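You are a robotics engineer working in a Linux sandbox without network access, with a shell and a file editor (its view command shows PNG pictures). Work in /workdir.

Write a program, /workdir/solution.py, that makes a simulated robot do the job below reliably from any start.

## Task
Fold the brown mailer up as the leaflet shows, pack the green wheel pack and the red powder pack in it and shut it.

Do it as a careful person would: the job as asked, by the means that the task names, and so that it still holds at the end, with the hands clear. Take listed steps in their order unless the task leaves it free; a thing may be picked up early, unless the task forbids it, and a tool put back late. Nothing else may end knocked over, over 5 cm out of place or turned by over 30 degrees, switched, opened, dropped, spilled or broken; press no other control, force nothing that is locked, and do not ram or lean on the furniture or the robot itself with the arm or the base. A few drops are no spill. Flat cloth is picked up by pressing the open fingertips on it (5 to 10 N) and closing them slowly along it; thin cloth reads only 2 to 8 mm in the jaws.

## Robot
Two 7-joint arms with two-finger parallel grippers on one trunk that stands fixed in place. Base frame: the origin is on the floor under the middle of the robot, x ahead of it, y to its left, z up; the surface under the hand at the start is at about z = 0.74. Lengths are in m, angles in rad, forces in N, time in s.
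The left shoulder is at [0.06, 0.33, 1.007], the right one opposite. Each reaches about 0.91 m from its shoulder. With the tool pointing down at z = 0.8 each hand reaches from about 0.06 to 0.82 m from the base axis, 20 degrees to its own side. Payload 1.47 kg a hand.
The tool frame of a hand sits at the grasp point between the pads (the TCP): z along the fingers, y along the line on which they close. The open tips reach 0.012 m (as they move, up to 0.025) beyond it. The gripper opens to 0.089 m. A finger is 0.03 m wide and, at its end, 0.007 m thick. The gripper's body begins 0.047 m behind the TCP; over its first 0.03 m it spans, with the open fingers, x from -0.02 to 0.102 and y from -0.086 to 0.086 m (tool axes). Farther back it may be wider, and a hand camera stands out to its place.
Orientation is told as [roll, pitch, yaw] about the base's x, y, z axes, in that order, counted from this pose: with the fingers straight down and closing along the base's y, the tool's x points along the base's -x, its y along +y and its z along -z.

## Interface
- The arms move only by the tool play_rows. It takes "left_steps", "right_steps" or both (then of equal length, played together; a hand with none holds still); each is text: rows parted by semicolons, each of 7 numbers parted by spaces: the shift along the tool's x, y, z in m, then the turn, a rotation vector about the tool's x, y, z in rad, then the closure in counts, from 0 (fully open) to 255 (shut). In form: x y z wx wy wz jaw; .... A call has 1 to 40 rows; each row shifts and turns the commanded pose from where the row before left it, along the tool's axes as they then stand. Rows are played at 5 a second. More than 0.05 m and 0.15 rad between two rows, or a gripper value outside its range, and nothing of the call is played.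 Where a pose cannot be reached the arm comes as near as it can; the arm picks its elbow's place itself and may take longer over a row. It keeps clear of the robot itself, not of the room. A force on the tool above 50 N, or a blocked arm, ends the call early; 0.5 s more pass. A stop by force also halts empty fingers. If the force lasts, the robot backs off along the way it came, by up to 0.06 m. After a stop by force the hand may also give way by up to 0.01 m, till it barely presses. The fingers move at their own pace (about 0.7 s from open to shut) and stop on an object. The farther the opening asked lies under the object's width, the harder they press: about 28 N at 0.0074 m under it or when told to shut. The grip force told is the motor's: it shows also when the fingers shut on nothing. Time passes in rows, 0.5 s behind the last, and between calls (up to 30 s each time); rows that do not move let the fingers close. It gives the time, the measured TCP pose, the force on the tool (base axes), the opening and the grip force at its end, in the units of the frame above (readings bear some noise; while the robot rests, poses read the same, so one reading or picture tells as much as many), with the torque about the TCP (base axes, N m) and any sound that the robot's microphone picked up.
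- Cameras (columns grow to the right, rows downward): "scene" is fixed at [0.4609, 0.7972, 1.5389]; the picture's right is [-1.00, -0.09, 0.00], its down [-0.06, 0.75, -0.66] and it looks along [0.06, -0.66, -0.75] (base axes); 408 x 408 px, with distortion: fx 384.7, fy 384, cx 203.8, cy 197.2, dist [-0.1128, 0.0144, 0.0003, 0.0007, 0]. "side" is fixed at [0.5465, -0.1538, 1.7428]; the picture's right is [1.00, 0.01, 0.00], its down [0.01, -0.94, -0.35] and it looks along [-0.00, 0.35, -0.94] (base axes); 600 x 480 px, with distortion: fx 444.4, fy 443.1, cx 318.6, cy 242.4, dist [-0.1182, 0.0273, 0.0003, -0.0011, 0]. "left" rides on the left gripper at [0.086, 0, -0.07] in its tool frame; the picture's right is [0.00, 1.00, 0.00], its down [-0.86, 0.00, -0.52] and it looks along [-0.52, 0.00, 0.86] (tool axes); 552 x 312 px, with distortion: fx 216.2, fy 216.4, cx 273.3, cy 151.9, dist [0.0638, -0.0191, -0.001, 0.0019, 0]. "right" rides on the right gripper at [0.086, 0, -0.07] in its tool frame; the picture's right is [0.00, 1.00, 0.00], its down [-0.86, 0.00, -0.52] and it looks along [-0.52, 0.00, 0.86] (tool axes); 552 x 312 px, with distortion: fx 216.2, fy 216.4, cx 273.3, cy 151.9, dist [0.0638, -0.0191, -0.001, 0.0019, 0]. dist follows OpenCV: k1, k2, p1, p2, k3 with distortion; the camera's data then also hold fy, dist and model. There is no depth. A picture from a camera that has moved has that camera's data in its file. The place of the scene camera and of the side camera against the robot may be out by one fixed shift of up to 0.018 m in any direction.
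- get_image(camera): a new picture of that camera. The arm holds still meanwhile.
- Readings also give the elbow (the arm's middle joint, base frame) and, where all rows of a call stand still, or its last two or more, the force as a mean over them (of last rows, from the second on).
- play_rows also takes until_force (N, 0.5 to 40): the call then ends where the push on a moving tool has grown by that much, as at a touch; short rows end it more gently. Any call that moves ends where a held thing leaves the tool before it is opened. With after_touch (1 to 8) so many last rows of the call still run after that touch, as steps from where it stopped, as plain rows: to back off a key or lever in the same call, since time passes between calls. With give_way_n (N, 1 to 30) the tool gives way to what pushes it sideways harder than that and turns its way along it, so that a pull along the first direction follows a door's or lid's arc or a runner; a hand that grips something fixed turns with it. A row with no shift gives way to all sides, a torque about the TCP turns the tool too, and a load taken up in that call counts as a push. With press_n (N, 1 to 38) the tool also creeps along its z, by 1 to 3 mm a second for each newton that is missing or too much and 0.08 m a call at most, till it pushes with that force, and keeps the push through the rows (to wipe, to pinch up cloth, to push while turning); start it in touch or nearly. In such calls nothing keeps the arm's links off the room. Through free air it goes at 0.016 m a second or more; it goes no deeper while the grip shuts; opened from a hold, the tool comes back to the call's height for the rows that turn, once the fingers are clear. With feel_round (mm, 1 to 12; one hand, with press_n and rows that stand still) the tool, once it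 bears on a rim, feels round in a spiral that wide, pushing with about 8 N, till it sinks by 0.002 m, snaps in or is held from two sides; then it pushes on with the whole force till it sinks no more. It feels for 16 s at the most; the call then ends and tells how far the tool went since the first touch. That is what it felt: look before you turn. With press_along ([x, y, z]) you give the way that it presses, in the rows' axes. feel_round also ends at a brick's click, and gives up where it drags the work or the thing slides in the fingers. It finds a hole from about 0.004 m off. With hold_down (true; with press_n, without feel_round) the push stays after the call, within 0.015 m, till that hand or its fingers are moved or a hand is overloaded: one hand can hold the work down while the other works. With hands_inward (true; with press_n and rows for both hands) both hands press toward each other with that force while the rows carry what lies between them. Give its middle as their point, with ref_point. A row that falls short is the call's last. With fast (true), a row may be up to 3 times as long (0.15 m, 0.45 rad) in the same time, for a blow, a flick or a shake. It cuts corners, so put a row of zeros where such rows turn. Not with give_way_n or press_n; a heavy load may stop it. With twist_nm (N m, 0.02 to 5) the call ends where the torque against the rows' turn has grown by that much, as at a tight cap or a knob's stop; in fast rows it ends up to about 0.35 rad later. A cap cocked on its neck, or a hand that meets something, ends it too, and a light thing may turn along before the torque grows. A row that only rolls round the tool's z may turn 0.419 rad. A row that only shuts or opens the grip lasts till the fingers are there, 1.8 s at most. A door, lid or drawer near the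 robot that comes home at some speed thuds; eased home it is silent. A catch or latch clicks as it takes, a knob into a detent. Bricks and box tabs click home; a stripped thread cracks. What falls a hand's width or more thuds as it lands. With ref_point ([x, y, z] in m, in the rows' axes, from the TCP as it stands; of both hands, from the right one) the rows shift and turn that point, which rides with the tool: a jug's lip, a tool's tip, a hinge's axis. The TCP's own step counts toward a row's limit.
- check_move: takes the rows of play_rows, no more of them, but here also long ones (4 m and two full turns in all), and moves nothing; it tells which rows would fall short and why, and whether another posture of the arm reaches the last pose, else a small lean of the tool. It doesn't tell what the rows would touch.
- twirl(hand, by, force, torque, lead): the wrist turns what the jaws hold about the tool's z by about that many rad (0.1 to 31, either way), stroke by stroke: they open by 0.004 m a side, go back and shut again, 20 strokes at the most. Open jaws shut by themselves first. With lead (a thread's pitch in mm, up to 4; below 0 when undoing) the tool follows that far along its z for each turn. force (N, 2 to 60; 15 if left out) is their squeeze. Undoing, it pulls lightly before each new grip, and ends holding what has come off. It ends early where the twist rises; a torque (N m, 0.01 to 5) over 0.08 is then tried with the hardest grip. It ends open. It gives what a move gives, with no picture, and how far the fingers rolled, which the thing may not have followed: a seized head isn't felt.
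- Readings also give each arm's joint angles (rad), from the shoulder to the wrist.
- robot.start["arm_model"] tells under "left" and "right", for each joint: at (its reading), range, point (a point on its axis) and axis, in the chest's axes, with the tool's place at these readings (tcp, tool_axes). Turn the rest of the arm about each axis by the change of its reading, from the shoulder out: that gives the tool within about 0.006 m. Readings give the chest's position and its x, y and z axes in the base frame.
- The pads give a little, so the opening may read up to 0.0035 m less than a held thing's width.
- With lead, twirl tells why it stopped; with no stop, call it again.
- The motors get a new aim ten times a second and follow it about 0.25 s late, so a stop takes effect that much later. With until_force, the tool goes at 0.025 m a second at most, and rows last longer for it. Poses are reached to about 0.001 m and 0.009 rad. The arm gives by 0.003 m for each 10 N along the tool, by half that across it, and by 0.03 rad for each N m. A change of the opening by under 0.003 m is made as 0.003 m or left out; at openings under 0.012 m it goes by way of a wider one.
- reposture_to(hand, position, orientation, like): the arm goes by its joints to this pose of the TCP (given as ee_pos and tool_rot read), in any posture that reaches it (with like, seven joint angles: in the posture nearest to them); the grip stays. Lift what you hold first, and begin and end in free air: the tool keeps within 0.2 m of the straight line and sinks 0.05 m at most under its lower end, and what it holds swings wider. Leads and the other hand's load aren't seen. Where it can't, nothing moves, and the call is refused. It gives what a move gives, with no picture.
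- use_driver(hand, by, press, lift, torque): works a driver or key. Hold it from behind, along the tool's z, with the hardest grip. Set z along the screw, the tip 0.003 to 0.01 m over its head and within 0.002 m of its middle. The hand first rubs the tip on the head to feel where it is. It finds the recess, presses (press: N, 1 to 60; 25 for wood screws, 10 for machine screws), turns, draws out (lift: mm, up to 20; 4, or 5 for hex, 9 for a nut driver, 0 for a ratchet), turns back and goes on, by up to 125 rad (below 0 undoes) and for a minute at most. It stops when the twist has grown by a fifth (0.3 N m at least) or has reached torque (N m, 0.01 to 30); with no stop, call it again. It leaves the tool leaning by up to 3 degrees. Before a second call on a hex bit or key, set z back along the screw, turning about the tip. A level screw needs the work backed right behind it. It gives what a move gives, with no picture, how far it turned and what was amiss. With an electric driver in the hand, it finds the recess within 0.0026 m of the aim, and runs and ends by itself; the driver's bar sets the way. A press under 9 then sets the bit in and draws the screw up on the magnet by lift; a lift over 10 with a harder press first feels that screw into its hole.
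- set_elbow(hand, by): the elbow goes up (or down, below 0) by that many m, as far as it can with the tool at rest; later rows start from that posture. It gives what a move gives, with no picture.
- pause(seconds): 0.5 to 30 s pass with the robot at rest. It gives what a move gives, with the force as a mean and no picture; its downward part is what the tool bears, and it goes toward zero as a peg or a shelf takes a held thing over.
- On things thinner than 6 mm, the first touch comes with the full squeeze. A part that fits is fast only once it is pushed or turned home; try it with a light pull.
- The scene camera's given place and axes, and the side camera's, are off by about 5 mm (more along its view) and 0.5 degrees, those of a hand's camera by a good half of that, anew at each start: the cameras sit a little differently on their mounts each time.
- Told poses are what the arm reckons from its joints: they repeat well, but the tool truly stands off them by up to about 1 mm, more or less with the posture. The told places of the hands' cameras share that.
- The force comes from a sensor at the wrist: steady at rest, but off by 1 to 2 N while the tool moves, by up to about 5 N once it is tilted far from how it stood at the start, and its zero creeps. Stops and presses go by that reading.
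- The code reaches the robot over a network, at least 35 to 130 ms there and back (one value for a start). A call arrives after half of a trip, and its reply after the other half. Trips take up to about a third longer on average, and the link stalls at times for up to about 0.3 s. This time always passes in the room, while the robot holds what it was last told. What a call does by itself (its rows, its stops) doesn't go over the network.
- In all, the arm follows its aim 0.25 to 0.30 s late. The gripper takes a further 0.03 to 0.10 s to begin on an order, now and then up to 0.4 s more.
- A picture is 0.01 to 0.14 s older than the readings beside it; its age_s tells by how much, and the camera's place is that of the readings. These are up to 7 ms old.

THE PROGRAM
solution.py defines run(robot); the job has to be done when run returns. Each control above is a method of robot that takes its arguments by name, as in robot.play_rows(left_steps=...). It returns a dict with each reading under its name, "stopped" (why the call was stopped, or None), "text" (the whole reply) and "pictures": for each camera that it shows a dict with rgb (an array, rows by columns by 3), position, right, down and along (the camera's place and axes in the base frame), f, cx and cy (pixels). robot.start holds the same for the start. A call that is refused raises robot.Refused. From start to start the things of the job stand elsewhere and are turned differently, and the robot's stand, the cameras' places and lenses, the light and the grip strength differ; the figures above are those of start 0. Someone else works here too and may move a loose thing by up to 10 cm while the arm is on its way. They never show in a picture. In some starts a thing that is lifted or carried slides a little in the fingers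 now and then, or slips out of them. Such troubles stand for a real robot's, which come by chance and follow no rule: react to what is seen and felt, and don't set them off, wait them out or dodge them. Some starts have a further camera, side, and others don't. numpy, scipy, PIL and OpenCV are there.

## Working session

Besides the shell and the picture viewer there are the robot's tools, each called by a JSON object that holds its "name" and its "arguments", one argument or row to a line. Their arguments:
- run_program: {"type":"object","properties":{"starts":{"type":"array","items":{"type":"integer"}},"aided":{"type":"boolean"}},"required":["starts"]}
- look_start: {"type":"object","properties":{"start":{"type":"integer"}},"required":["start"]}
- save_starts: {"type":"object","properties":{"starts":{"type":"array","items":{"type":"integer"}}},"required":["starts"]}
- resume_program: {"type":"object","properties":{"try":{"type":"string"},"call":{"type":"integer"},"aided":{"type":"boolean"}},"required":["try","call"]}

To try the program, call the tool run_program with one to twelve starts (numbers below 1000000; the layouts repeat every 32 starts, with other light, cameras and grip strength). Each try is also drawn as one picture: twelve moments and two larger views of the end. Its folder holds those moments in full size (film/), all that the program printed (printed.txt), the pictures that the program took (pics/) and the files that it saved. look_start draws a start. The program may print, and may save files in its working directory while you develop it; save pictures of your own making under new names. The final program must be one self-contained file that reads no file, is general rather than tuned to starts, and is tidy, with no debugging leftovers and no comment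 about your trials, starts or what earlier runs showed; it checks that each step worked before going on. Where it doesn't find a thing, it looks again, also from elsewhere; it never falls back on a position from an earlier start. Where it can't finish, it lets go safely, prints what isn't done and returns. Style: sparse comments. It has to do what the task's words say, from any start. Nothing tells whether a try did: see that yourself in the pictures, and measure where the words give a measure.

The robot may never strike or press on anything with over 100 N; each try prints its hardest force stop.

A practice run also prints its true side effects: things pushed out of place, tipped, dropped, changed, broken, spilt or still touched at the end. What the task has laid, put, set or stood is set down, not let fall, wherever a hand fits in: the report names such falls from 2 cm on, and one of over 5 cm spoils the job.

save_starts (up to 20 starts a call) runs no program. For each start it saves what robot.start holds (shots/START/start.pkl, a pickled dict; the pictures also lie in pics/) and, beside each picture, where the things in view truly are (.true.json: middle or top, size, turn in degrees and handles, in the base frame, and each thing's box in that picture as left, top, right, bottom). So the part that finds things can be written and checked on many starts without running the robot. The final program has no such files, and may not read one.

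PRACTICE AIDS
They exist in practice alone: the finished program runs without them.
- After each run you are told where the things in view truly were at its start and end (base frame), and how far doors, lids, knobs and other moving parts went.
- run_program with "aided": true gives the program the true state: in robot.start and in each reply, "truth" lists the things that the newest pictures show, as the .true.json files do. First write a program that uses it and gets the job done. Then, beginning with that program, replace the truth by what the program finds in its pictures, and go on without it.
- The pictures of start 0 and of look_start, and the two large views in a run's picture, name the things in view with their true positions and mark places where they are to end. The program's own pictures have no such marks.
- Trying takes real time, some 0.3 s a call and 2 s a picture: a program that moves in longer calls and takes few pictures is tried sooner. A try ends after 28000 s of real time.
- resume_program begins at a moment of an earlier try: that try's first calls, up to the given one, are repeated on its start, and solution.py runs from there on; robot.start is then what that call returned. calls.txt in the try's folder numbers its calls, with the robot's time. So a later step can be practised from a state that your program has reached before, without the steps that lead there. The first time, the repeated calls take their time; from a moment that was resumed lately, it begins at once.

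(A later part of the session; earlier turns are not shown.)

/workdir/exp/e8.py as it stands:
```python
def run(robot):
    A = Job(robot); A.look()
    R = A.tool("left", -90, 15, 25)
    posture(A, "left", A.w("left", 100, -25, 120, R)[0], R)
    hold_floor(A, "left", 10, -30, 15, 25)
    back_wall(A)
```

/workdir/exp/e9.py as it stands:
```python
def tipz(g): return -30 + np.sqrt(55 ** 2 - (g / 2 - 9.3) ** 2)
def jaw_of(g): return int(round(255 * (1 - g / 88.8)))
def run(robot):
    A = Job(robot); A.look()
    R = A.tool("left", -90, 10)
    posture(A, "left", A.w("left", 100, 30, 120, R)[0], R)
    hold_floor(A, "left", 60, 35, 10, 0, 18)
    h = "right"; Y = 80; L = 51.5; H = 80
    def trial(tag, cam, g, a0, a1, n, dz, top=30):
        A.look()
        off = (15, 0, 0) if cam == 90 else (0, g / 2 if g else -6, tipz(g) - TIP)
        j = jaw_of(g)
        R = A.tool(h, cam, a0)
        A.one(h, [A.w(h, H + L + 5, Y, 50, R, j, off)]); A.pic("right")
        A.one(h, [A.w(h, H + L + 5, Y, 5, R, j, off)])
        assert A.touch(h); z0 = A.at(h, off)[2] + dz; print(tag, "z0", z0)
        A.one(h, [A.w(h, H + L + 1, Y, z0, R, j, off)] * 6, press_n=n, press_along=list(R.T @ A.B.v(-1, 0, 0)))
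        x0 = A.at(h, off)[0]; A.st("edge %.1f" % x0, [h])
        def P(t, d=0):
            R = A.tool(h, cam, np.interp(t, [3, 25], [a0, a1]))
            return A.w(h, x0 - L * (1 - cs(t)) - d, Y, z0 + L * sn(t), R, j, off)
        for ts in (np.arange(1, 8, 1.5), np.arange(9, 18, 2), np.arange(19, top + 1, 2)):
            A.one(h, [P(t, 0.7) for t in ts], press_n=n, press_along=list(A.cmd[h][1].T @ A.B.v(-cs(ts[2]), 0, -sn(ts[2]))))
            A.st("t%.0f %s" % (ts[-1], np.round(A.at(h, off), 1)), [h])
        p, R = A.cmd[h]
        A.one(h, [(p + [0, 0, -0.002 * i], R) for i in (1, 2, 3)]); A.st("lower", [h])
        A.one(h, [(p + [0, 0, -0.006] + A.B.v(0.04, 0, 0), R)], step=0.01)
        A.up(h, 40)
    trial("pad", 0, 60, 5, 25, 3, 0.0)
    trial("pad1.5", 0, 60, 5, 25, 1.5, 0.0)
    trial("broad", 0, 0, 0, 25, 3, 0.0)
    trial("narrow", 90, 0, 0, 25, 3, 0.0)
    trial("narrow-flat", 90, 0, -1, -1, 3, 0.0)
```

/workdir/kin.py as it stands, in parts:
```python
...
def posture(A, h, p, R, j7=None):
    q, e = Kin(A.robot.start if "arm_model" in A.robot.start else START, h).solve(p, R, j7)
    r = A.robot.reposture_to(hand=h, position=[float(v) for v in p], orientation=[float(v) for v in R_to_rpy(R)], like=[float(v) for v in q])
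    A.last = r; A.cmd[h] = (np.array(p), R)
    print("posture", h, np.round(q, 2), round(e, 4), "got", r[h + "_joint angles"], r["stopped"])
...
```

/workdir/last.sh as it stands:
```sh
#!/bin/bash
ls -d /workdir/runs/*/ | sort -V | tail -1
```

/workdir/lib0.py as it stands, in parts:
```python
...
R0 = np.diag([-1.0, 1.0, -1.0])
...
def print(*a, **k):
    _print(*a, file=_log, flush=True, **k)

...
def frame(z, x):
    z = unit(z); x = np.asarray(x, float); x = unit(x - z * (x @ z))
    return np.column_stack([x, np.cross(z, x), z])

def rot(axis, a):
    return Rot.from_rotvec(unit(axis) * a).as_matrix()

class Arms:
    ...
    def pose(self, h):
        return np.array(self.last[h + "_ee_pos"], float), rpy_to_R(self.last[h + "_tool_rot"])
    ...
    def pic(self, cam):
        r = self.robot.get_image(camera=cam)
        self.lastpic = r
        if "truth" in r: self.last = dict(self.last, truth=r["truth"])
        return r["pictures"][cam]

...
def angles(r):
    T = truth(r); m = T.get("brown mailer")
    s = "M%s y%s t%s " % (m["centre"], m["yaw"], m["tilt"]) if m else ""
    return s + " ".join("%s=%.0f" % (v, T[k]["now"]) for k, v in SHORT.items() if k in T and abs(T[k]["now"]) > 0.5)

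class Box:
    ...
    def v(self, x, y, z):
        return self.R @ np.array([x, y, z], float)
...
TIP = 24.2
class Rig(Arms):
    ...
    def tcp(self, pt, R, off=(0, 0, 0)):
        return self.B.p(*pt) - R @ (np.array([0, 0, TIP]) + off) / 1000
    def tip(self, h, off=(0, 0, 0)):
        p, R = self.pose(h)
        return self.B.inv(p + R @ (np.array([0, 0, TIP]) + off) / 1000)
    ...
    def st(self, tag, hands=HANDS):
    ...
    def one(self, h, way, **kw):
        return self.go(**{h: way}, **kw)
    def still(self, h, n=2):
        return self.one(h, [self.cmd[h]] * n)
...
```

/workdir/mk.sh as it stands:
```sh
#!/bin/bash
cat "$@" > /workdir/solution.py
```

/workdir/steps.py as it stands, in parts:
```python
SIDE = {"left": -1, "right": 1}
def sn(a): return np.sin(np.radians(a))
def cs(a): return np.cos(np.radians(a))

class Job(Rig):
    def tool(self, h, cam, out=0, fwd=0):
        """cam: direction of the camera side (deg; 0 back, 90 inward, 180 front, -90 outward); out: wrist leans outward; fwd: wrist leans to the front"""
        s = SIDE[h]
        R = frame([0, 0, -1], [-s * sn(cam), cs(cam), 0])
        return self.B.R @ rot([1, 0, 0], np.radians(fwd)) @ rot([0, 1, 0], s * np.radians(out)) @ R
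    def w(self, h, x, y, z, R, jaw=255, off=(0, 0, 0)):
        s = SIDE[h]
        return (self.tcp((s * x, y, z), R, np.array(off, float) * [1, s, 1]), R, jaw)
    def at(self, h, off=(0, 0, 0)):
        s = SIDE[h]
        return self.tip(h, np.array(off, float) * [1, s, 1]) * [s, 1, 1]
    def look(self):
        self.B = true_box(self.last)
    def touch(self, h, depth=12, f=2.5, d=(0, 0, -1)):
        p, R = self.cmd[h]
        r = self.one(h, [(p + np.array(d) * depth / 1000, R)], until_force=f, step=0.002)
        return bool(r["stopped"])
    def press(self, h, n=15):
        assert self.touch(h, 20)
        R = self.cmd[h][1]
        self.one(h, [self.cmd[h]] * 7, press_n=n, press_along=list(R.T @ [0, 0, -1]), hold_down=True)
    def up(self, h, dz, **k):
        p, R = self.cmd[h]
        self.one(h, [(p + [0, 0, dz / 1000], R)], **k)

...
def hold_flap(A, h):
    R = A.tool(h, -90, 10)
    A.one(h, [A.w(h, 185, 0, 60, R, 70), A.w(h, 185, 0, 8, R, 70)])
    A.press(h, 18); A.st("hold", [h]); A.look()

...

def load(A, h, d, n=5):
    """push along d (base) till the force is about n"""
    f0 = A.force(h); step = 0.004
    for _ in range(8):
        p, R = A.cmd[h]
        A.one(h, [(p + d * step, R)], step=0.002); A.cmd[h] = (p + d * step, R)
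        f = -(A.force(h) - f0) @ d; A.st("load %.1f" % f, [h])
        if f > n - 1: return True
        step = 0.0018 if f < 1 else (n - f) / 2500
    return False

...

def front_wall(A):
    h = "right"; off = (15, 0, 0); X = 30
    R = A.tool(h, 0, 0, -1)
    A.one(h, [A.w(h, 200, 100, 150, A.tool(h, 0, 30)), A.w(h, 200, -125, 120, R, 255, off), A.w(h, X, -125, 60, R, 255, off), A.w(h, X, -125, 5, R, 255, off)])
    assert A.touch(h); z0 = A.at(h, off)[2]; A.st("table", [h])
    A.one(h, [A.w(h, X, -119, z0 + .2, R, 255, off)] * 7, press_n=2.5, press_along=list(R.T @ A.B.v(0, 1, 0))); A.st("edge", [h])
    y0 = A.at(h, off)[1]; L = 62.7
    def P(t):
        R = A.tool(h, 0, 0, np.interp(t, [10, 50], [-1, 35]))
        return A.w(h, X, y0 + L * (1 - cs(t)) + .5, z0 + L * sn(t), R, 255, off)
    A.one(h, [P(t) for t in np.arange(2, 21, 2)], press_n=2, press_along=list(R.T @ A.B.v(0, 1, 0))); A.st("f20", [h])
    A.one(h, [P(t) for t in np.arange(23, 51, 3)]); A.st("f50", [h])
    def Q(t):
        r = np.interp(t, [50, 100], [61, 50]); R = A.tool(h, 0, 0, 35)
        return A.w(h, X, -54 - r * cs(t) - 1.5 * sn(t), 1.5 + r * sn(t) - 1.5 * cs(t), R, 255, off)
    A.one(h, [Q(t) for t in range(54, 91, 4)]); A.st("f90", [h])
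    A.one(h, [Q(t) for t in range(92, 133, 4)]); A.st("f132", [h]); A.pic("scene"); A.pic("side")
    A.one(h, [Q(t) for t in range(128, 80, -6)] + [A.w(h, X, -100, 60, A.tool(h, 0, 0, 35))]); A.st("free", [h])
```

```bash
cd /workdir; cut -c1-220 $(./last.sh)log.txt
```

```text
posture left [0.41 0.16 0.   2.12 0.22 0.8  1.88] 0.0 got [0.447, 0.166, -0.031, 2.115, 0.222, 0.798, 1.88] None
hold       t=29 l[-59.3  36.4   5.1] F[-3.6 -6.2 18.3] oF[-0.  -0.1  0. ] | M[0.485, -0.003, 0.741] y-88.0 t0 
pad z0 0.9008902657953177
edge 128.9 t=36 r[98.8 80.9  0.2] F[ 2.9 -0.   0.1] w60.8 oF[-2.9 -5.4 17.8] | M[0.486, -0.003, 0.741] y-88.0 t0 
t7 [128.1  80.8   6.7] t=37 r[98.  80.7  8. ] F[4.6 0.3 0.4] w61.2 oF[-2.9 -5.2 17.7] | M[0.486, -0.003, 0.741] y-88.0 t0 rbe=7
t17 [125.7  80.   16.6] t=39 r[96.1 80.  22.5] F[4.2 0.5 0.5] w60.8 oF[-2.9 -5.2 17.5] | M[0.486, -0.003, 0.741] y-88.0 t0 rbe=18
t29 [121.6  80.2  26. ] t=41 r[93.  80.2 35.8] F[3.6 0.6 1. ] w60.8 oF[-2.8 -4.8 17.4] | M[0.486, -0.003, 0.741] y-88.0 t0 rbe=29
lower      t=42 r[94.8 80.2 30.5] F[ 6.7 -0.3  2.8] ERR1.8 w61.6 oF[-3.2 -5.3 17.7] | M[0.486, -0.003, 0.741] y-88.0 t0 rbe=22
pad1.5 z0 0.9045604051087784
edge 128.5 t=52 r[98.3 80.6  0.5] F[ 1.4 -0.3  0.2] w60.5 oF[-2.3 -3.7 17.1] | M[0.486, -0.003, 0.741] y-88.0 t0 rbe=10
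t7 [127.6  79.6   6.6] t=54 r[97.5 79.7  8. ] F[ 1.1  0.2 -0.1] w60.5 oF[-2.5 -4.  16.6] | M[0.486, -0.003, 0.741] y-88.0 t0 rbe=15
t17 [123.8  79.8  15.9] t=56 r[94.2 79.8 21.8] F[1.3 0.  0.1] w60.5 oF[-2.7 -4.4 18.3] | M[0.487, -0.003, 0.741] y-87.0 t0 rbe=25
t29 [118.9  80.7  25.1] t=58 r[90.4 80.6 34.9] F[1.4 0.  0. ] w60.5 oF[-2.3 -4.1 18.4] | M[0.487, -0.004, 0.741] y-87.0 t0 rbe=35
lower      t=59 r[90.6 80.  29.4] F[ 1.6 -0.2  0.9] w60.5 oF[-2.  -3.7 17.8] | M[0.487, -0.004, 0.741] y-87.0 t0 rbe=32
broad z0 0.49202317991270395
edge 135.3 t=68 r[141.3  81.7   0.6] F[ 3.2 -0.2  1.2] oF[-1.5 -3.2 18. ] | M[0.488, -0.004, 0.741] y-87.0 t0 rbe=13
t7 [132.4  79.4   7. ] t=69 r[138.4  79.4   6.5] F[2.8 0.8 1. ] oF[-1.8 -3.3 18.1] | M[0.488, -0.004, 0.741] y-87.0 t0 rbe=22
t17 [128.   80.   14.5] t=71 r[133.8  80.   12.9] F[ 2.3 -0.   0.6] oF[-1.5 -3.1 18.2] | M[0.488, -0.004, 0.741] y-87.0 t0 rbe=29
t29 [119.4  79.7  23.1] t=73 r[124.8  79.7  20.5] F[ 0.1 -0.1  0.2] oF[-1.5 -2.9 17.9] | M[0.488, -0.004, 0.741] y-87.0 t0 rbe=13
lower      t=74 r[124.8  79.3  14.9] F[-0.1  0.1  0.6] oF[-1.3 -2.7 17.8] | M[0.488, -0.004, 0.741] y-87.0 t0 rbe=12
narrow z0 0.7001088999183391
edge 128.6 t=84 r[143.6  80.2   0.7] F[3.2 0.  0.6] oF[-1.2 -2.7 17.9] | M[0.488, -0.004, 0.741] y-87.0 t0 rbe=12
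t7 [126.2  81.1   6.7] t=86 r[141.2  80.9   5.5] F[3.1 0.1 1. ] oF[-1.1 -2.6 17.4] | M[0.488, -0.004, 0.741] y-87.0 t0 rbe=19
t17 [121.3  79.1  15.4] t=88 r[135.7  79.2  11.2] F[ 1.4 -0.7  0.1] oF[-1.2 -2.4 17.7] | M[0.489, -0.004, 0.741] y-87.0 t0 rbe=29
t29 [116.3  79.6  23.7] t=90 r[130.   79.6  17.4] F[1.8 0.3 0. ] oF[-1.5 -2.6 17.5] | M[0.489, -0.004, 0.741] y-86.0 t0 rbe=38
lower      t=91 r[129.9  79.8  11.6] F[1.2 0.4 0.3] oF[-1.4 -2.7 18.1] | M[0.489, -0.004, 0.741] y-86.0 t0 rbe=35
narrow-flat z0 0.4923784211968707
edge 128.0 t=100 r[143.   80.6   1.2] F[4.2 0.  1.1] oF[-1.  -2.  17.1] | M[0.489, -0.004, 0.741] y-86.0 t0 rbe=17
t7 [126.3  79.6   5.9] t=102 r[141.3  79.6   6.2] F[ 2.6 -0.3  0.4] oF[-1.2 -2.1 17.7] | M[0.489, -0.004, 0.741] y-86.0 t0 rbe=23
t17 [122.1  80.1  15.3] t=103 r[137.1  80.   15.6] F[ 2.  -0.5  0.2] oF[-1.1 -2.1 17.6] | M[0.489, -0.004, 0.741] y-86.0 t0 rbe=34
t29 [117.5  80.1  24.4] t=105 r[132.5  80.1  24.7] F[2.4 0.3 0.6] oF[-1.2 -2.  17.4] | M[0.489, -0.004, 0.741] y-86.0 t0 rbe=43
lower      t=106 r[133.2  80.9  18.6] F[2.4 0.5 1.1] oF[-1.  -1.8 17.1] | M[0.489, -0.004, 0.741] y-86.0 t0 rbe=41
```

```bash
cd /workdir
python3 - <<'EOF'
s=open('steps.py').read()
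a=s.index('def load('); b=s.index('def front_wall')
new='''def tipz(g): return -30 + np.sqrt(55 ** 2 - (g / 2 - 9.3) ** 2)
def jaw_of(g): return int(round(255 * (1 - g / 88.8)))

def back_wall(A):
    h = "right"; off = (-15, -5.5, 0); X = 78; Y = 212
    n = A.B.v(.34, .94, 0); e = A.B.v(.94, -.34, 0)
    def ori(yaw, back, roll):
        return rot([0, 0, 1], np.radians(yaw)) @ rot(e, -np.radians(back)) @ rot(n, np.radians(roll)) @ frame([0, 0, -1], n)
    R = ori(10, 0, 0)
    A.one(h, [A.w(h, X + 1.7, Y + 5, 60, R, 255, off)]); A.pic("right")
    A.one(h, [A.w(h, X + 1.7, Y + 5, 5, R, 255, off)])
    assert A.touch(h); z0 = A.at(h, off)[2]; A.st("table", [h])
    along = lambda t: dict(press_n=3.5, press_along=list(A.cmd[h][1].T @ (-n * cs(t) - [0, 0, sn(t)])))
    A.one(h, [A.w(h, X, Y, z0, R, 255, off)] * 6, **along(0)); A.st("edge", [h])
    x0, y0, _ = A.at(h, off); L = y0 - 117
    print("L", L, z0, x0)
    def P(b, k, R, dz=0, dy=0):
        t = b + k
        return A.w(h, x0, 54 + 63 * cs(b) + L * cs(t) - dy, z0 + 63 * sn(b) + L * sn(t) - dz, R, 255, off)
    for ks in (np.arange(.5, 4.1, .5), np.arange(4.5, 8.1, .5)):
        A.one(h, [P(k, k, ori(10, np.interp(k, [3, 8], [0, 15]), np.interp(k, [1, 8], [0, 32])), 0, 1) for k in ks], **along(ks[3] * 1.5)); A.st("lid%d" % ks[-1], [h])
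    A.one(h, [P(8, 8, ori(y, 15, 32), 0, 1.3) for y in (7, 4, 1, -2, -4)], **along(10)); A.st("walk", [h])
    R = ori(-4, 15, 32)
    A.one(h, [P(8 + i, 8 + 1.5 * i, R, i, 1) for i in range(1, 9)]); A.st("climb", [h])
    def Q(b, k):
        t = b + k
        return P(b, k, ori(np.interp(t, [36, 70], [-4, 15]), np.interp(t, [36, 90], [15, 5]), 32), 8)
    A.one(h, [Q(b, np.interp(b, [16, 35], [20, 30])) for b in range(19, 46, 3)]); A.st("b45", [h]); A.pic("side")
    A.one(h, [Q(b, 30) for b in range(48, 76, 3)]); A.st("b75", [h]); A.pic("side")
    A.one(h, [Q(b, 30) for b in range(78, 91, 3)]); A.st("b90", [h]); A.pic("side")
    A.one(h, [Q(90 - 2 * i, 30 - 1.5 * i) for i in range(0, 26, 2)]); A.pic("side"); A.st("free", [h])

'''
open('steps.py','w').write(s[:a]+new+s[b:])
EOF
sed -i 's/hold_floor(A, "left", 10, -30, 15, 25)/hold_floor(A, "left", 10, -30, 15, 25, 18)/' exp/e8.py
./mk.sh lib0.py kin.py steps.py exp/e8.py
```

```text
(no output)
```

{"name": "resume_program", "arguments": {
  "try": "014_start17",
  "call": 8,
  "aided": true
}}

```text
start 17: the program ran to its end; ended at 57 s after 21 calls; force stops 0; side effects: ml box is still touched; picture: runs/020_start17/film.png
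truly, at the start (base frame, m): brown mailer middle [0.545, 0.072, 0.741], turned -84.0 degrees; green wheel pack middle [0.649, 0.382, 0.75], turned 95.0 degrees; brown mailer inside top [0.549, 0.073, 0.743], turned -84.0 degrees; red powder pack middle [0.618, -0.227, 0.749], turned -120.0 degrees; brown mailer right inner wall middle [0.563, -0.111, 0.741], turned to 0.0 degrees (shut 90.0, open 0.0); brown mailer right wall top middle [0.56, -0.077, 0.741], turned to 0.0 degrees (shut 90.0, open 0.0); brown mailer right front ear middle [0.472, -0.039, 0.741], turned to -0.0 degrees (shut 90.0, open 0.0); brown mailer right outer wall middle [0.557, -0.042, 0.741], turned to -0.0 degrees (shut 90.0, open 0.0); brown mailer right back ear middle [0.639, -0.023, 0.741], turned to 0.0 degrees (shut 90.0, open 0.0); brown mailer front wall middle [0.461, 0.064, 0.741], turned to 0.0 degrees (shut 90.0, open 0.0); brown mailer right lid wing middle [0.724, -0.006, 0.741], turned to 0.0 degrees (shut 90.0, open 0.0); brown mailer back wall middle [0.631, 0.081, 0.741], turned to -0.0 degrees (shut 90.0, open 0.0); brown mailer lid middle [0.714, 0.089, 0.741], turned to -0.0 degrees (shut 90.0, open 0.0); brown mailer left front ear middle [0.452, 0.167, 0.741], turned to -0.0 degrees (shut 90.0, open 0.0); brown mailer left outer wall middle [0.534, 0.187, 0.741], turned to -0.0 degrees (shut 90.0, open 0.0)
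truly, at the end (base frame, m): brown mailer middle [0.485, -0.004, 0.741], turned -88.0 degrees; green wheel pack middle [0.649, 0.382, 0.75], turned 95.0 degrees; brown mailer inside top [0.489, -0.004, 0.743], turned -88.0 degrees; red powder pack middle [0.618, -0.227, 0.749], turned -120.0 degrees; brown mailer front wall middle [0.4, -0.007, 0.742], turned to 0.0 degrees (shut 90.0, open 0.0); brown mailer right lid wing middle [0.617, -0.095, 0.828], turned to 1.5 degrees (shut 90.0, open 0.0); brown mailer left front ear middle [0.397, 0.097, 0.742], turned to 0.0 degrees (shut 90.0, open 0.0); brown mailer left outer wall middle [0.481, 0.111, 0.742], turned to 0.0 degrees (shut 90.0, open 0.0); brown mailer tuck flap middle [0.658, 0.002, 0.895], turned to -0.0 degrees (shut 90.0, open 0.0); brown mailer lid middle [0.614, 0.0, 0.828], turned to 15.5 degrees (shut 90.0, open 0.0); brown mailer back wall middle [0.562, -0.002, 0.763], turned to 41.8 degrees (shut 90.0, open 0.0); brown mailer right front ear middle [0.404, -0.111, 0.742], turned to 0.0 degrees (shut 90.0, open 0.0); brown mailer right outer wall middle [0.489, -0.119, 0.741], turned to 0.0 degrees (shut 90.0, open 0.0); brown mailer right back ear middle [0.565, -0.105, 0.762], turned to 0.0 degrees (shut 90.0, open 0.0); brown mailer left wall top middle [0.48, 0.146, 0.742], turned to 0.0 degrees (shut 90.0, open 0.0); brown mailer left back ear middle [0.558, 0.102, 0.762], turned to 0.0 degrees (shut 90.0, open 0.0)
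truly, parts that move: brown mailer right inner wall turns from 90 (shut) to 0 (open) degrees: 0 at the start, 0 to 0 on the way, -0 at the end; brown mailer right wall top turns from 90 (shut) to 0 (open) degrees: 0 at the start, 0 to 0 on the way, 0 at the end; brown mailer right front ear turns from 90 (shut) to 0 (open) degrees: -0 at the start, -0 to -0 on the way, 0 at the end; brown mailer right outer wall turns from 90 (shut) to 0 (open) degrees: -0 at the start, -0 to -0 on the way, 0 at the end; brown mailer right back ear turns from 90 (shut) to 0 (open) degrees: 0 at the start, 0 to 0 on the way, 0 at the end; brown mailer front wall turns from 90 (shut) to 0 (open) degrees: 0 at the start, -0.1 to 0 on the way, 0 at the end; brown mailer right lid wing turns from 90 (shut) to 0 (open) degrees: 0 at the start, -0.6 to 5.7 on the way, 1.5 at the end; brown mailer back wall turns from 90 (shut) to 0 (open) degrees: -0 at the start, -0 to 94 on the way, 41.8 at the end
```

```bash
cd /workdir; cut -c1-220 $(./last.sh)log.txt
```

```text
posture left [ 0.53 -0.14  0.    2.71 -0.04  0.08  2.12] 0.0 got [0.529, -0.147, 0.007, 2.707, 0.0, 0.077, 2.087] None
hold       t=30 l[-10.  -29.5   6.9] F[-4.4 -5.5 17.5] oF[ 0.3 -0.1 -0.1] | M[0.485, -0.003, 0.741] y-87.0 t0 
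table      t=35 r[ 88.  230.7   0.5] F[ 0.2 -0.   0.2] oF[-4.2 -4.6 16.9] | M[0.485, -0.003, 0.741] y-87.0 t0 
edge       t=37 r[ 86.6 226.8   1.5] F[0.8 3.8 0.3] oF[-3.8 -4.8 17. ] | M[0.485, -0.003, 0.741] y-87.0 t0 
L 96.04070203965108 0.5712417440055794 78.49442566615531
lid4       t=39 r[ 86.8 225.4  16.2] F[0.8 4.5 0.6] oF[-3.5 -4.9 18.6] | M[0.485, -0.003, 0.741] y-88.0 t0 B=4 LID=3 rw=-1
lid8       t=42 r[ 86.6 222.1  29.4] F[1.6 3.9 0. ] oF[-4.  -5.2 18.9] | M[0.485, -0.004, 0.741] y-88.0 t0 B=8 LID=7 rw=-1
walk       t=43 r[ 89.3 221.6  29.3] F[1.  2.6 0.3] oF[-3.3 -4.7 18.6] | M[0.485, -0.004, 0.741] y-88.0 t0 B=8 LID=7
climb      t=46 r[ 90.7 204.6  62. ] F[2.7 6.3 2.2] ERR4.2 oF[-3.1 -5.2 18.4] | M[0.485, -0.004, 0.741] y-88.0 t0 B=13 LID=22 rw=6
b45        t=48 r[ 82.9 140.5 121.9] F[-0.2  1.3  0.6] oF[-2.6 -4.5 18.2] | M[0.485, -0.004, 0.741] y-88.0 t0 B=39 LID=36 rw=4
b75        t=51 r[ 83.2  59.3 141.9] F[0.3 0.9 1.7] oF[-3.  -4.7 18.3] | M[0.485, -0.004, 0.741] y-88.0 t0 B=75 LID=32 rw=4
b90        t=53 r[ 83.3  20.2 134.7] F[0.8 1.  0.7] oF[-3.3 -4.8 18.6] | M[0.485, -0.004, 0.741] y-88.0 t0 B=94 LID=29 rw=4
free       t=56 r[ 87.5 188.6  84.5] F[ 0.1 -0.5  0.6] oF[-3.  -4.1 18. ] | M[0.485, -0.004, 0.741] y-88.0 t0 B=42 LID=16 rw=2
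```

```bash
cd /workdir
python3 - <<'EOF'
s=open('steps.py').read()
a=s.index('    R = ori(-4, 15, 32)\n'); b=s.index('def front_wall')
new='''    def Q(b, k, dz=None):
        t = b + k
        R = ori(np.interp(t, [30, 70], [-4, 15]), np.interp(t, [40, 90], [15, 5]), 32)
        return P(b, k, R, np.interp(t, [50, 90], [0, 8]) if dz is None else dz, np.interp(t, [16, 30], [.7, 0]))
    K = lambda b: np.interp(b, [8, 25], [8, 17])
    A.one(h, [Q(b, K(b)) for b in range(9, 21, 1)]); A.st("b20", [h])
    A.one(h, [Q(b, K(b)) for b in range(22, 46, 2)]); A.st("b45", [h])
    A.one(h, [Q(b, K(b)) for b in range(48, 76, 3)]); A.st("b75", [h])
    A.one(h, [Q(b, K(b)) for b in range(78, 91, 3)]); A.st("b90", [h])
    A.one(h, [Q(b, 10, 8) for b in range(90, 24, -6)]); A.pic("side"); A.st("free", [h])
    A.up("left", 60); hold_flap(A, "left")
    A.one(h, [Q(b, 14, 8) for b in range(30, 101, 5)]); A.st("b100", [h]); A.pic("side")
    for top in (110, 120, 130, 140):
        A.one(h, [Q(b, 14, 8) for b in range(90, top + 1, 5)]); A.st("b%d" % top, [h])
        if top == 140: A.pic("side"); A.pic("scene")
        A.one(h, [Q(b, 10, 8) for b in range(top, top - 65, -8)]); A.st("free", [h])
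    A.pic("side"); A.pic("scene"); A.st("end", [h])

'''
s=s[:a]+new+s[b:]
s=s.replace('''A.w(h, 185, 0, 60, R, 70), A.w(h, 185, 0, 8, R, 70)])
    A.press(h, 18)''','''A.w(h, 170, 0, 70, R, 70), A.w(h, 170, 0, 8, R, 70)])
    A.press(h, 20)''')
open('steps.py','w').write(s)
EOF
cat > exp/e8b.py <<'EOF'
def run(robot):
    A = Job(robot); A.look()
    back_wall(A)
EOF
./mk.sh lib0.py kin.py steps.py exp/e8b.py; head -13 runs/020_start17/calls.txt | tail -5
```

```text
9 24.0 s reposture_to
10 26.0 s play_rows
11 27.4 s play_rows
12 29.5 s play_rows
13 32.0 s play_rows
```

{"name": "resume_program", "arguments": {
  "try": "020_start17",
  "call": 12,
  "aided": true
}}

```text
start 17: the program ran to its end; ended at 89 s after 32 calls; force stops 0; side effects: ml box right dust is still touched; ml box left inner is still touched; picture: runs/021_start17/film.png
truly, at the start (base frame, m): brown mailer middle [0.545, 0.072, 0.741], turned -84.0 degrees; green wheel pack middle [0.649, 0.382, 0.75], turned 95.0 degrees; brown mailer inside top [0.549, 0.073, 0.743], turned -84.0 degrees; red powder pack middle [0.618, -0.227, 0.749], turned -120.0 degrees; brown mailer right inner wall middle [0.563, -0.111, 0.741], turned to 0.0 degrees (shut 90.0, open 0.0); brown mailer right wall top middle [0.56, -0.077, 0.741], turned to 0.0 degrees (shut 90.0, open 0.0); brown mailer right front ear middle [0.472, -0.039, 0.741], turned to -0.0 degrees (shut 90.0, open 0.0); brown mailer right outer wall middle [0.557, -0.042, 0.741], turned to -0.0 degrees (shut 90.0, open 0.0); brown mailer right back ear middle [0.639, -0.023, 0.741], turned to 0.0 degrees (shut 90.0, open 0.0); brown mailer front wall middle [0.461, 0.064, 0.741], turned to 0.0 degrees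 (shut 90.0, open 0.0); brown mailer right lid wing middle [0.724, -0.006, 0.741], turned to 0.0 degrees (shut 90.0, open 0.0); brown mailer back wall middle [0.631, 0.081, 0.741], turned to -0.0 degrees (shut 90.0, open 0.0); brown mailer lid middle [0.714, 0.089, 0.741], turned to -0.0 degrees (shut 90.0, open 0.0); brown mailer left front ear middle [0.452, 0.167, 0.741], turned to -0.0 degrees (shut 90.0, open 0.0); brown mailer left outer wall middle [0.534, 0.187, 0.741], turned to -0.0 degrees (shut 90.0, open 0.0)
truly, at the end (base frame, m): brown mailer middle [0.484, -0.004, 0.742], turned -88.0 degrees; green wheel pack middle [0.649, 0.382, 0.75], turned 95.0 degrees; brown mailer inside top [0.488, -0.004, 0.743], turned -88.0 degrees; red powder pack middle [0.618, -0.227, 0.749], turned -120.0 degrees; brown mailer left inner wall middle [0.479, 0.18, 0.741], turned to 0.5 degrees (shut 90.0, open 0.0); brown mailer left wall top middle [0.48, 0.145, 0.741], turned to -0.5 degrees (shut 90.0, open 0.0); brown mailer right lid wing middle [0.558, -0.098, 0.855], turned to 1.5 degrees (shut 90.0, open 0.0); brown mailer left outer wall middle [0.481, 0.111, 0.742], turned to -0.0 degrees (shut 90.0, open 0.0); brown mailer left back ear middle [0.542, 0.101, 0.771], turned to -1.0 degrees (shut 90.0, open 0.0); brown mailer tuck flap middle [0.563, -0.002, 0.935], turned to -0.0 degrees (shut 90.0, open 0.0); brown mailer lid middle [0.556, -0.002, 0.855], turned to 8.8 degrees (shut 90.0, open 0.0); brown mailer left front ear middle [0.397, 0.097, 0.742], turned to 0.4 degrees (shut 90.0, open 0.0); brown mailer right back ear middle [0.548, -0.106, 0.771], turned to -1.0 degrees (shut 90.0, open 0.0); brown mailer left lid wing middle [0.554, 0.093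, 0.855], turned to 0.1 degrees (shut 90.0, open 0.0); brown mailer back wall middle [0.545, -0.003, 0.772], turned to 76.7 degrees (shut 90.0, open 0.0); brown mailer right outer wall middle [0.487, -0.119, 0.742], turned to 0.0 degrees (shut 90.0, open 0.0)
truly, parts that move: brown mailer right inner wall turns from 90 (shut) to 0 (open) degrees: 0 at the start, 0 to 0 on the way, -0 at the end; brown mailer right wall top turns from 90 (shut) to 0 (open) degrees: 0 at the start, 0 to 0 on the way, -0 at the end; brown mailer right front ear turns from 90 (shut) to 0 (open) degrees: -0 at the start, -0 to 0.1 on the way, 0.1 at the end; brown mailer right outer wall turns from 90 (shut) to 0 (open) degrees: -0 at the start, -0 to -0 on the way, 0 at the end; brown mailer right back ear turns from 90 (shut) to 0 (open) degrees: 0 at the start, -4.5 to 0 on the way, -1 at the end; brown mailer front wall turns from 90 (shut) to 0 (open) degrees: 0 at the start, -0.1 to 0 on the way, 0 at the end; brown mailer right lid wing turns from 90 (shut) to 0 (open) degrees: 0 at the start, -0.6 to 7 on the way, 1.5 at the end; brown mailer back wall turns from 90 (shut) to 0 (open) degrees: -0 at the start, -0 to 108.2 on the way, 76.7 at the end
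```

```bash
cd /workdir; cut -c1-220 $(./last.sh)log.txt
```

```text
table      t=35 r[ 87.5 230.6   0.6] F[ 0.1 -0.2  0. ] oF[-3.9 -4.9 17.1] | M[0.485, -0.003, 0.741] y-87.0 t0 
edge       t=37 r[ 87.  226.6   2.1] F[0.7 3.9 0.1] oF[-3.6 -4.7 17.1] | M[0.485, -0.003, 0.741] y-87.0 t0 
L 95.85456727624802 0.6712417440055684 78.87574654501206
lid4       t=39 r[ 87.  225.4  16.3] F[1.4 4.  0.6] oF[-3.9 -5.  17.4] | M[0.485, -0.003, 0.741] y-88.0 t0 B=4 LID=3 rw=-1
lid8       t=42 r[ 87.3 221.9  28.6] F[1.7 4.5 0.4] oF[-3.5 -5.3 19.1] | M[0.485, -0.004, 0.741] y-88.0 t0 B=8 LID=6
walk       t=43 r[ 89.6 221.4  29.9] F[1.2 3.8 0.3] oF[-3.7 -5.1 19.1] | M[0.485, -0.004, 0.741] y-88.0 t0 B=8 LID=7 rw=1
b20        t=46 r[ 90.  204.8  71.3] F[1.7 4.4 1.2] ERR2.8 oF[-3.7 -5.6 19.3] | M[0.485, -0.004, 0.741] y-88.0 t0 B=19 LID=14 rw=7
b45        t=49 r[ 84.9 158.6 120.2] F[ 0.6  1.3 -0.4] oF[-2.8 -4.8 18.4] | M[0.485, -0.004, 0.741] y-88.0 t0 B=48 LID=12 rw=4
b75        t=52 r[ 85.5  80.6 145.2] F[0.5 1.  0.3] oF[-2.8 -4.2 17.8] | M[0.485, -0.004, 0.741] y-88.0 t0 B=80 LID=9 rw=3
b90        t=54 r[ 84.4  40.  143.7] F[-0.2  0.8  0.1] oF[-2.7 -4.1 17.7] | M[0.485, -0.004, 0.741] y-88.0 t0 B=97 LID=8 rw=3
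free       t=57 r[ 87.8 193.   80. ] F[-0.  -0.4  0.8] oF[-2.6 -4.3 18. ] | M[0.485, -0.004, 0.741] y-88.0 t0 B=42 LID=1 rw=1
hold       t=64 l[-169.9    1.2   -0.1] F[-2.  -5.6 19.7] w67.0 oF[-0.2 -0.6  0.3] | M[0.485, -0.004, 0.742] y-88.0 t0 B=42 LID=1 rw=1
b100       t=68 r[ 84.6  17.8 136.6] F[0.  0.6 0.1] oF[-1.9 -5.6 21. ] | M[0.485, -0.004, 0.742] y-88.0 t0 B=108 LID=5 rw=2
b110       t=70 r[ 84.   -7.1 127. ] F[0.7 0.8 0.6] oF[-1.8 -5.4 20.7] | M[0.485, -0.004, 0.742] y-88.0 t0 LID=5 rw=2
free       t=72 r[ 85.3 164.4 111.4] F[-0.  -0.7  0.4] oF[-1.7 -5.6 20.6] | M[0.485, -0.004, 0.742] y-88.0 t0 B=54 LID=1 rw=2
b120       t=75 r[ 84.1 -30.5 112.3] F[-0.2  0.5  1. ] oF[-2.1 -5.1 19.1] | M[0.485, -0.004, 0.742] y-88.0 t0 LID=5 rw=2
free       t=78 r[ 85.1 142.  127.1] F[-0.2 -0.3  0.4] oF[-1.8 -5.2 19.4] | M[0.485, -0.004, 0.742] y-88.0 t0 B=61 LID=1 rw=2
b130       t=80 r[ 84.8 -49.5  93.4] F[-0.3  1.6  1.3] oF[-1.3 -4.9 19.5] | M[0.484, -0.004, 0.742] y-88.0 t0 LID=11 lbe=-1 rbe=-1 rw=4
free       t=83 r[ 84.5 117.7 138.6] F[-0.2 -0.3  0.5] oF[-1.5 -4.9 19.2] | M[0.484, -0.004, 0.742] y-88.0 t0 B=71 LID=1 lbe=-1 rbe=-1 rw=2
b140       t=86 r[ 85.2 -66.   71.6] F[-0.2  1.2  2.1] oF[-1.3 -4.8 19.2] | M[0.484, -0.004, 0.742] y-88.0 t0 LID=24 lbe=-4 rbe=-4 li=1 rw=6
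free       t=89 r[ 84.8  89.8 144.9] F[-0.3 -0.2  0.7] oF[-1.3 -4.8 19.1] | M[0.484, -0.004, 0.742] y-88.0 t0 B=77 LID=9 lbe=-1 rbe=-1 rw=2
end        t=89 r[ 84.8  89.8 144.9] F[-0.3 -0.2  0.7] oF[-1.3 -4.8 19.1] | M[0.484, -0.004, 0.742] y-88.0 t0 B=77 LID=9 lbe=-1 rbe=-1 rw=2
```

```bash
cd /workdir; python3 - <<'EOF'
s=open('lib0.py').read()
s=s.replace('''    return s + " ".join(''','''    if m and "lid" in T and "back wall" not in T:
        d = np.array(T["lid"]["pivot"]) - m["centre"]; y = np.radians(m["yaw"])
        s += "B~%.0f " % np.degrees(np.arctan2(d[2], -d[0] * np.sin(y) + d[1] * np.cos(y) - 0.054))
    return s + " ".join(''')
open('lib0.py','w').write(s)
EOF
cat > exp/e11.py <<'EOF'
def run(robot):
    A = Job(robot); A.look()
    h = "right"; off = (-15, -5.5, 0); x0, L, z0 = 78.9, 95.85, .67
    n = A.B.v(.34, .94, 0); e = A.B.v(.94, -.34, 0)
    R = rot([0, 0, 1], np.radians(15)) @ rot(e, -np.radians(5)) @ rot(n, np.radians(32)) @ frame([0, 0, -1], n)
    def Q(b, k=14):
        t = b + k
        return A.w(h, x0, 54 + 63 * cs(b) + L * cs(t), z0 + 63 * sn(b) + L * sn(t) - 8, R, 255, off)
    A.st("start", [h])
    for top, wait in ((100, 0), (100, 10), (100, 0), (115, 0), (115, 0), (115, 15), (128, 0), (128, 25)):
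        A.one(h, [Q(b) for b in range(top - 48, top + 1, 8)]); A.st("b%d" % top, [h])
        if wait: A.last = robot.pause(seconds=wait); A.st("waited", [h])
        A.one(h, [Q(b) for b in range(top, top - 73, -8)]); A.st("free", [h])
    A.last = robot.pause(seconds=20); A.st("waited", [h])
EOF
./mk.sh lib0.py kin.py steps.py exp/e11.py; cat runs/021_start17/calls.txt | sed -n '24,34p'
```

```text
24 53.9 s play_rows
25 56.8 s play_rows
26 56.9 s get_image
27 58.1 s play_rows
28 60.2 s play_rows
29 61.5 s play_rows
30 64.1 s play_rows
31 67.8 s play_rows
32 68.0 s get_image
33 69.6 s play_rows
34 72.3 s play_rows
```

{"name": "resume_program", "arguments": {
  "try": "021_start17",
  "call": 30,
  "aided": true
}}

```text
start 17: the program ran to its end; ended at 181 s after 20 calls; force stops 0; side effects: ml box left inner is still touched; picture: runs/022_start17/film.png
truly, at the start (base frame, m): brown mailer middle [0.545, 0.072, 0.741], turned -84.0 degrees; green wheel pack middle [0.649, 0.382, 0.75], turned 95.0 degrees; brown mailer inside top [0.549, 0.073, 0.743], turned -84.0 degrees; red powder pack middle [0.618, -0.227, 0.749], turned -120.0 degrees; brown mailer right inner wall middle [0.563, -0.111, 0.741], turned to 0.0 degrees (shut 90.0, open 0.0); brown mailer right wall top middle [0.56, -0.077, 0.741], turned to 0.0 degrees (shut 90.0, open 0.0); brown mailer right front ear middle [0.472, -0.039, 0.741], turned to -0.0 degrees (shut 90.0, open 0.0); brown mailer right outer wall middle [0.557, -0.042, 0.741], turned to -0.0 degrees (shut 90.0, open 0.0); brown mailer right back ear middle [0.639, -0.023, 0.741], turned to 0.0 degrees (shut 90.0, open 0.0); brown mailer front wall middle [0.461, 0.064, 0.741], turned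 to 0.0 degrees (shut 90.0, open 0.0); brown mailer right lid wing middle [0.724, -0.006, 0.741], turned to 0.0 degrees (shut 90.0, open 0.0); brown mailer back wall middle [0.631, 0.081, 0.741], turned to -0.0 degrees (shut 90.0, open 0.0); brown mailer lid middle [0.714, 0.089, 0.741], turned to -0.0 degrees (shut 90.0, open 0.0); brown mailer left front ear middle [0.452, 0.167, 0.741], turned to -0.0 degrees (shut 90.0, open 0.0); brown mailer left outer wall middle [0.534, 0.187, 0.741], turned to -0.0 degrees (shut 90.0, open 0.0)
truly, at the end (base frame, m): brown mailer middle [0.485, -0.004, 0.742], turned -88.0 degrees; green wheel pack middle [0.649, 0.382, 0.75], turned 95.0 degrees; brown mailer inside top [0.489, -0.004, 0.743], turned -88.0 degrees; red powder pack middle [0.618, -0.227, 0.749], turned -120.0 degrees; brown mailer left inner wall middle [0.479, 0.18, 0.741], turned to 0.6 degrees (shut 90.0, open 0.0); brown mailer left wall top middle [0.48, 0.146, 0.741], turned to -0.5 degrees (shut 90.0, open 0.0); brown mailer left outer wall middle [0.481, 0.111, 0.742], turned to -0.0 degrees (shut 90.0, open 0.0); brown mailer right lid wing middle [0.563, -0.097, 0.855], turned to 1.5 degrees (shut 90.0, open 0.0); brown mailer left back ear middle [0.542, 0.101, 0.771], turned to -1.3 degrees (shut 90.0, open 0.0); brown mailer left front ear middle [0.398, 0.097, 0.742], turned to 0.3 degrees (shut 90.0, open 0.0); brown mailer tuck flap middle [0.574, -0.002, 0.934], turned to 0.0 degrees (shut 90.0, open 0.0); brown mailer lid middle [0.56, -0.002, 0.855], turned to 1.3 degrees (shut 90.0, open 0.0); brown mailer right back ear middle [0.548, -0.106, 0.771], turned to -1.3 degrees (shut 90.0, open 0.0); brown mailer left lid wing middle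 [0.558, 0.093, 0.855], turned to 0.0 degrees (shut 90.0, open 0.0); brown mailer back wall middle [0.545, -0.002, 0.773], turned to 78.6 degrees (shut 90.0, open 0.0); brown mailer front wall middle [0.4, -0.007, 0.742], turned to 0.0 degrees (shut 90.0, open 0.0)
truly, parts that move: brown mailer right inner wall turns from 90 (shut) to 0 (open) degrees: 0 at the start, 0 to 0 on the way, -0 at the end; brown mailer right wall top turns from 90 (shut) to 0 (open) degrees: 0 at the start, 0 to 0 on the way, -0 at the end; brown mailer right front ear turns from 90 (shut) to 0 (open) degrees: -0 at the start, -0 to -0 on the way, 0 at the end; brown mailer right outer wall turns from 90 (shut) to 0 (open) degrees: -0 at the start, -0 to -0 on the way, 0 at the end; brown mailer right back ear turns from 90 (shut) to 0 (open) degrees: 0 at the start, -2 to 0 on the way, -1.3 at the end; brown mailer front wall turns from 90 (shut) to 0 (open) degrees: 0 at the start, -0.1 to 0 on the way, 0 at the end; brown mailer right lid wing turns from 90 (shut) to 0 (open) degrees: 0 at the start, -0.6 to 7 on the way, 1.5 at the end; brown mailer back wall turns from 90 (shut) to 0 (open) degrees: -0 at the start, -0 to 108.3 on the way, 78.6 at the end
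```

```bash
cd /workdir; cut -c1-220 $(./last.sh)log.txt | sed 's/oF.*t0//'
```

```text
start      t=64 r[ 83.9 193.7  78.9] F[-0.2 -0.6  0.3]  B=42 LID=1 rw=1
b100       t=67 r[ 85.   18.9 137.4] F[0.5 0.1 1.2]  B=108 LID=6 rw=2
free       t=71 r[ 84.9 195.3  82.8] F[-0.  -0.4  0.5]  B=50 LID=1 rw=1
b100       t=73 r[ 85.7  18.2 138. ] F[-0.4  0.4  0.5]  B=108 LID=5 rw=2
waited     t=84 r[ 85.4  18.1 138.1] F[0.2 0.2 0.7]  B=108 LID=5 rw=2
free       t=87 r[ 84.5 195.   81.2] F[-0.1 -0.2  0.1]  B=58 LID=1 rw=2
b100       t=89 r[ 85.4  18.4 138.4] F[0.  0.6 0.9]  B=108 LID=4 rw=2
free       t=92 r[ 84.4 194.8  81.5] F[ 0.2 -0.3  0.6]  B=58 LID=1 rw=2
b115       t=94 r[ 85.6 -18.1 121.4] F[-0.3  0.8  0.8]  B~125 LID=5 li=1 rw=2
free       t=97 r[ 84.5 166.8 111.6] F[-0.  -0.1  0.8]  B=62 LID=1 li=1 rw=2
b115       t=99 r[ 85.2 -19.1 120.7] F[0.3 0.5 1.2]  B~125 LID=5 li=1 rw=2
free       t=102 r[ 84.9 166.4 111.1] F[ 0.1 -0.4  0.8]  B=64 LID=1 li=1 rw=2
b115       t=104 r[ 84.8 -19.3 120.2] F[-0.2  0.7  0.6]  B~125 LID=4 li=1 rw=2
waited     t=120 r[ 85.1 -19.  120.2] F[0.  0.5 0.8]  B~125 LID=4 li=1 rw=2
free       t=123 r[ 84.8 167.  110.7] F[-0.4 -0.1  0.4]  B=70 LID=1 li=1 rw=2
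b128       t=125 r[ 84.8 -46.7  97.9] F[-0.4  1.1  1.2]  B~136 LID=9 lbe=-1 rbe=-1 li=1 rw=3
free       t=128 r[ 84.5 135.8 130.9] F[-0.2 -0.5  0.5]  B=73 LID=1 lbe=-1 rbe=-1 li=1 rw=2
b128       t=131 r[ 85.  -45.3  97. ] F[0.4 0.3 1.7]  B~137 LID=8 lbe=-2 rbe=-2 li=1 rw=2
waited     t=157 r[ 84.7 -45.3  96.9] F[0.1 0.6 1.4]  B~137 LID=8 lbe=-2 rbe=-2 li=1 rw=2
free       t=160 r[ 85.4 136.4 130.3] F[-0.  -0.1  0.1]  B=79 LID=1 lbe=-1 rbe=-1 li=1 rw=2
waited     t=181 r[ 85.4 136.1 130.5] F[-0.  -0.1  0.2]  B=79 LID=1 lbe=-1 rbe=-1 li=1 rw=2
```

```bash
cd /workdir
python3 - <<'EOF'
s=open('steps.py').read()
a=s.index('def front_wall')
new='''def scoop(A, h, hinge, d, L, cam, top=40, g=50, n=3.5, lean=25, path=None):
    """hinge: (x, y) in the hand's mirrored frame; d: flat direction from hinge to edge. Returns pose(radial, z, lean)"""
    s = SIDE[h]; d = np.array([*d, 0.]); D = A.B.v(s * d[0], d[1], 0); R0 = A.tool(h, cam)
    side = np.sign(R0[:, 1] @ D); j = jaw_of(g); off = np.array([0, side * g / 2, tipz(g) - TIP])
    def W(r, z, a):
        R = rot(np.cross([0, 0, 1], D), np.radians(a)) @ R0
        return (A.tcp((s * (hinge[0] + r * d[0]), hinge[1] + r * d[1], z), R, off), R, j)
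    now = lambda: A.tip(h, off)
    A.one(h, [W(L + 5, 60, 6)]); A.pic(h)
    A.one(h, [W(L - 12, 12, 6)]); assert A.touch(h); z0 = now()[2] - 3 + .2; A.st("top %.1f" % z0, [h])
    A.one(h, [W(L - 12, 8, 6), W(L + 4, 8, 6), W(L + 4, z0, 6)])
    along = lambda t: dict(press_n=n, press_along=list(A.cmd[h][1].T @ (-D * cs(t) - [0, 0, sn(t)])))
    A.one(h, [W(L + .5, z0, 6)] * 6, **along(0))
    r0 = ((now() * [s, 1, 1])[:2] - hinge) @ d[:2]; A.st("edge %.1f" % r0, [h])
    path = path or (lambda t: (L * (1 - cs(t)), L * sn(t)))
    for ts in (np.arange(1, 12, 1.5), np.arange(13, 26, 2), np.arange(27, top + 1, 2)):
        A.one(h, [W(r0 - path(t)[0] - .8, z0 + path(t)[1], np.interp(t, [3, 25], [6, lean])) for t in ts], **along(ts[len(ts) // 2]))
        A.st("t%.0f" % ts[-1], [h])
    return W

def front_wall(A):
    h = "right"; L = 62.7
    W = scoop(A, h, (-35, -54), (0, -1), L, -90, 41)
    A.still(h, 10)
    A.one(h, [W(L + 8, 42, 25), W(L + 8, 5, 25)]); A.st("rest", [h])
    def P(t):
        if t <= 65: return W(L * cs(t) + 1.5 * sn(t) - 8 * sn(25), 1.5 + L * sn(t) - 1.5 * cs(t) - 8 * cs(25), 25)
        return W(54.7 * cs(t) + 1.5 * sn(t), 1.5 + 54.7 * sn(t) - 1.5 * cs(t), 25)
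    A.one(h, [P(t) for t in range(12, 61, 4)]); A.st("f60", [h])
    A.one(h, [P(t) for t in range(65, 121, 5)]); A.st("f120", [h])
    A.one(h, [P(t) for t in (124, 128, 132, 136)]); A.st("f136", [h])
    A.one(h, [P(t) for t in (138, 140, 142)]); A.st("f142", [h]); A.pic("side"); A.pic("scene")
    A.last = A.robot.pause(seconds=20)
    A.one(h, [P(t) for t in range(135, 69, -8)] + [W(25, 110, 10)]); A.st("free", [h])

def ear(A, h, front, b=79, top=140):
    sy = -1 if front else 1
    u = np.array([0, sy * cs(b), sn(b)]); nrm = np.array([0, -sy * sn(b), cs(b)]); X = np.array([1., 0, 0])
    R = A.tool(h, 180 if front else 180)
    def P(e, r=36, gap=0):
        d = X * cs(e) + nrm * sn(e); back = X * sn(e) - nrm * cs(e)
        c = np.array([80, sy * 54, 1.5]) + u * 25 + d * r + back * (1.5 + gap)
        sup = np.array([6 * np.clip(back[0] * 5, -1, 1), 15 * np.clip(back[1] * 5, -1, 1), 0])
        return A.w(h, *(c + sup), R)
    p, _, _ = P(0, 36, 12)
    A.one(h, [(p + [0, 0, .09], R, 255), (p, R, 255)])
    A.one(h, [P(e) for e in range(0, 91, 10)]); A.st("e90", [h])
    A.one(h, [P(e) for e in range(100, top + 1, 10)]); A.st("e%d" % top, [h])
'''
open('steps.py','w').write(s[:a]+new)
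EOF
cat > exp/e12.py <<'EOF'
def run(robot):
    A = Job(robot); A.look()
    h = "right"; R = A.tool(h, -90, 0, 6)
    A.one(h, [A.w(h, 160, 100, 200, A.cmd[h][1]), A.w(h, 160, -60, 160, A.cmd[h][1])])
    posture(A, h, A.w(h, 30, -95, 130, R)[0], R)
    front_wall(A)
    A.pic("side"); A.pic("scene"); A.st("end")
EOF
./mk.sh lib0.py kin.py steps.py exp/e12.py; tail -2 runs/022_start17/calls.txt
```

```text
49 160.2 s play_rows
50 180.8 s pause
```

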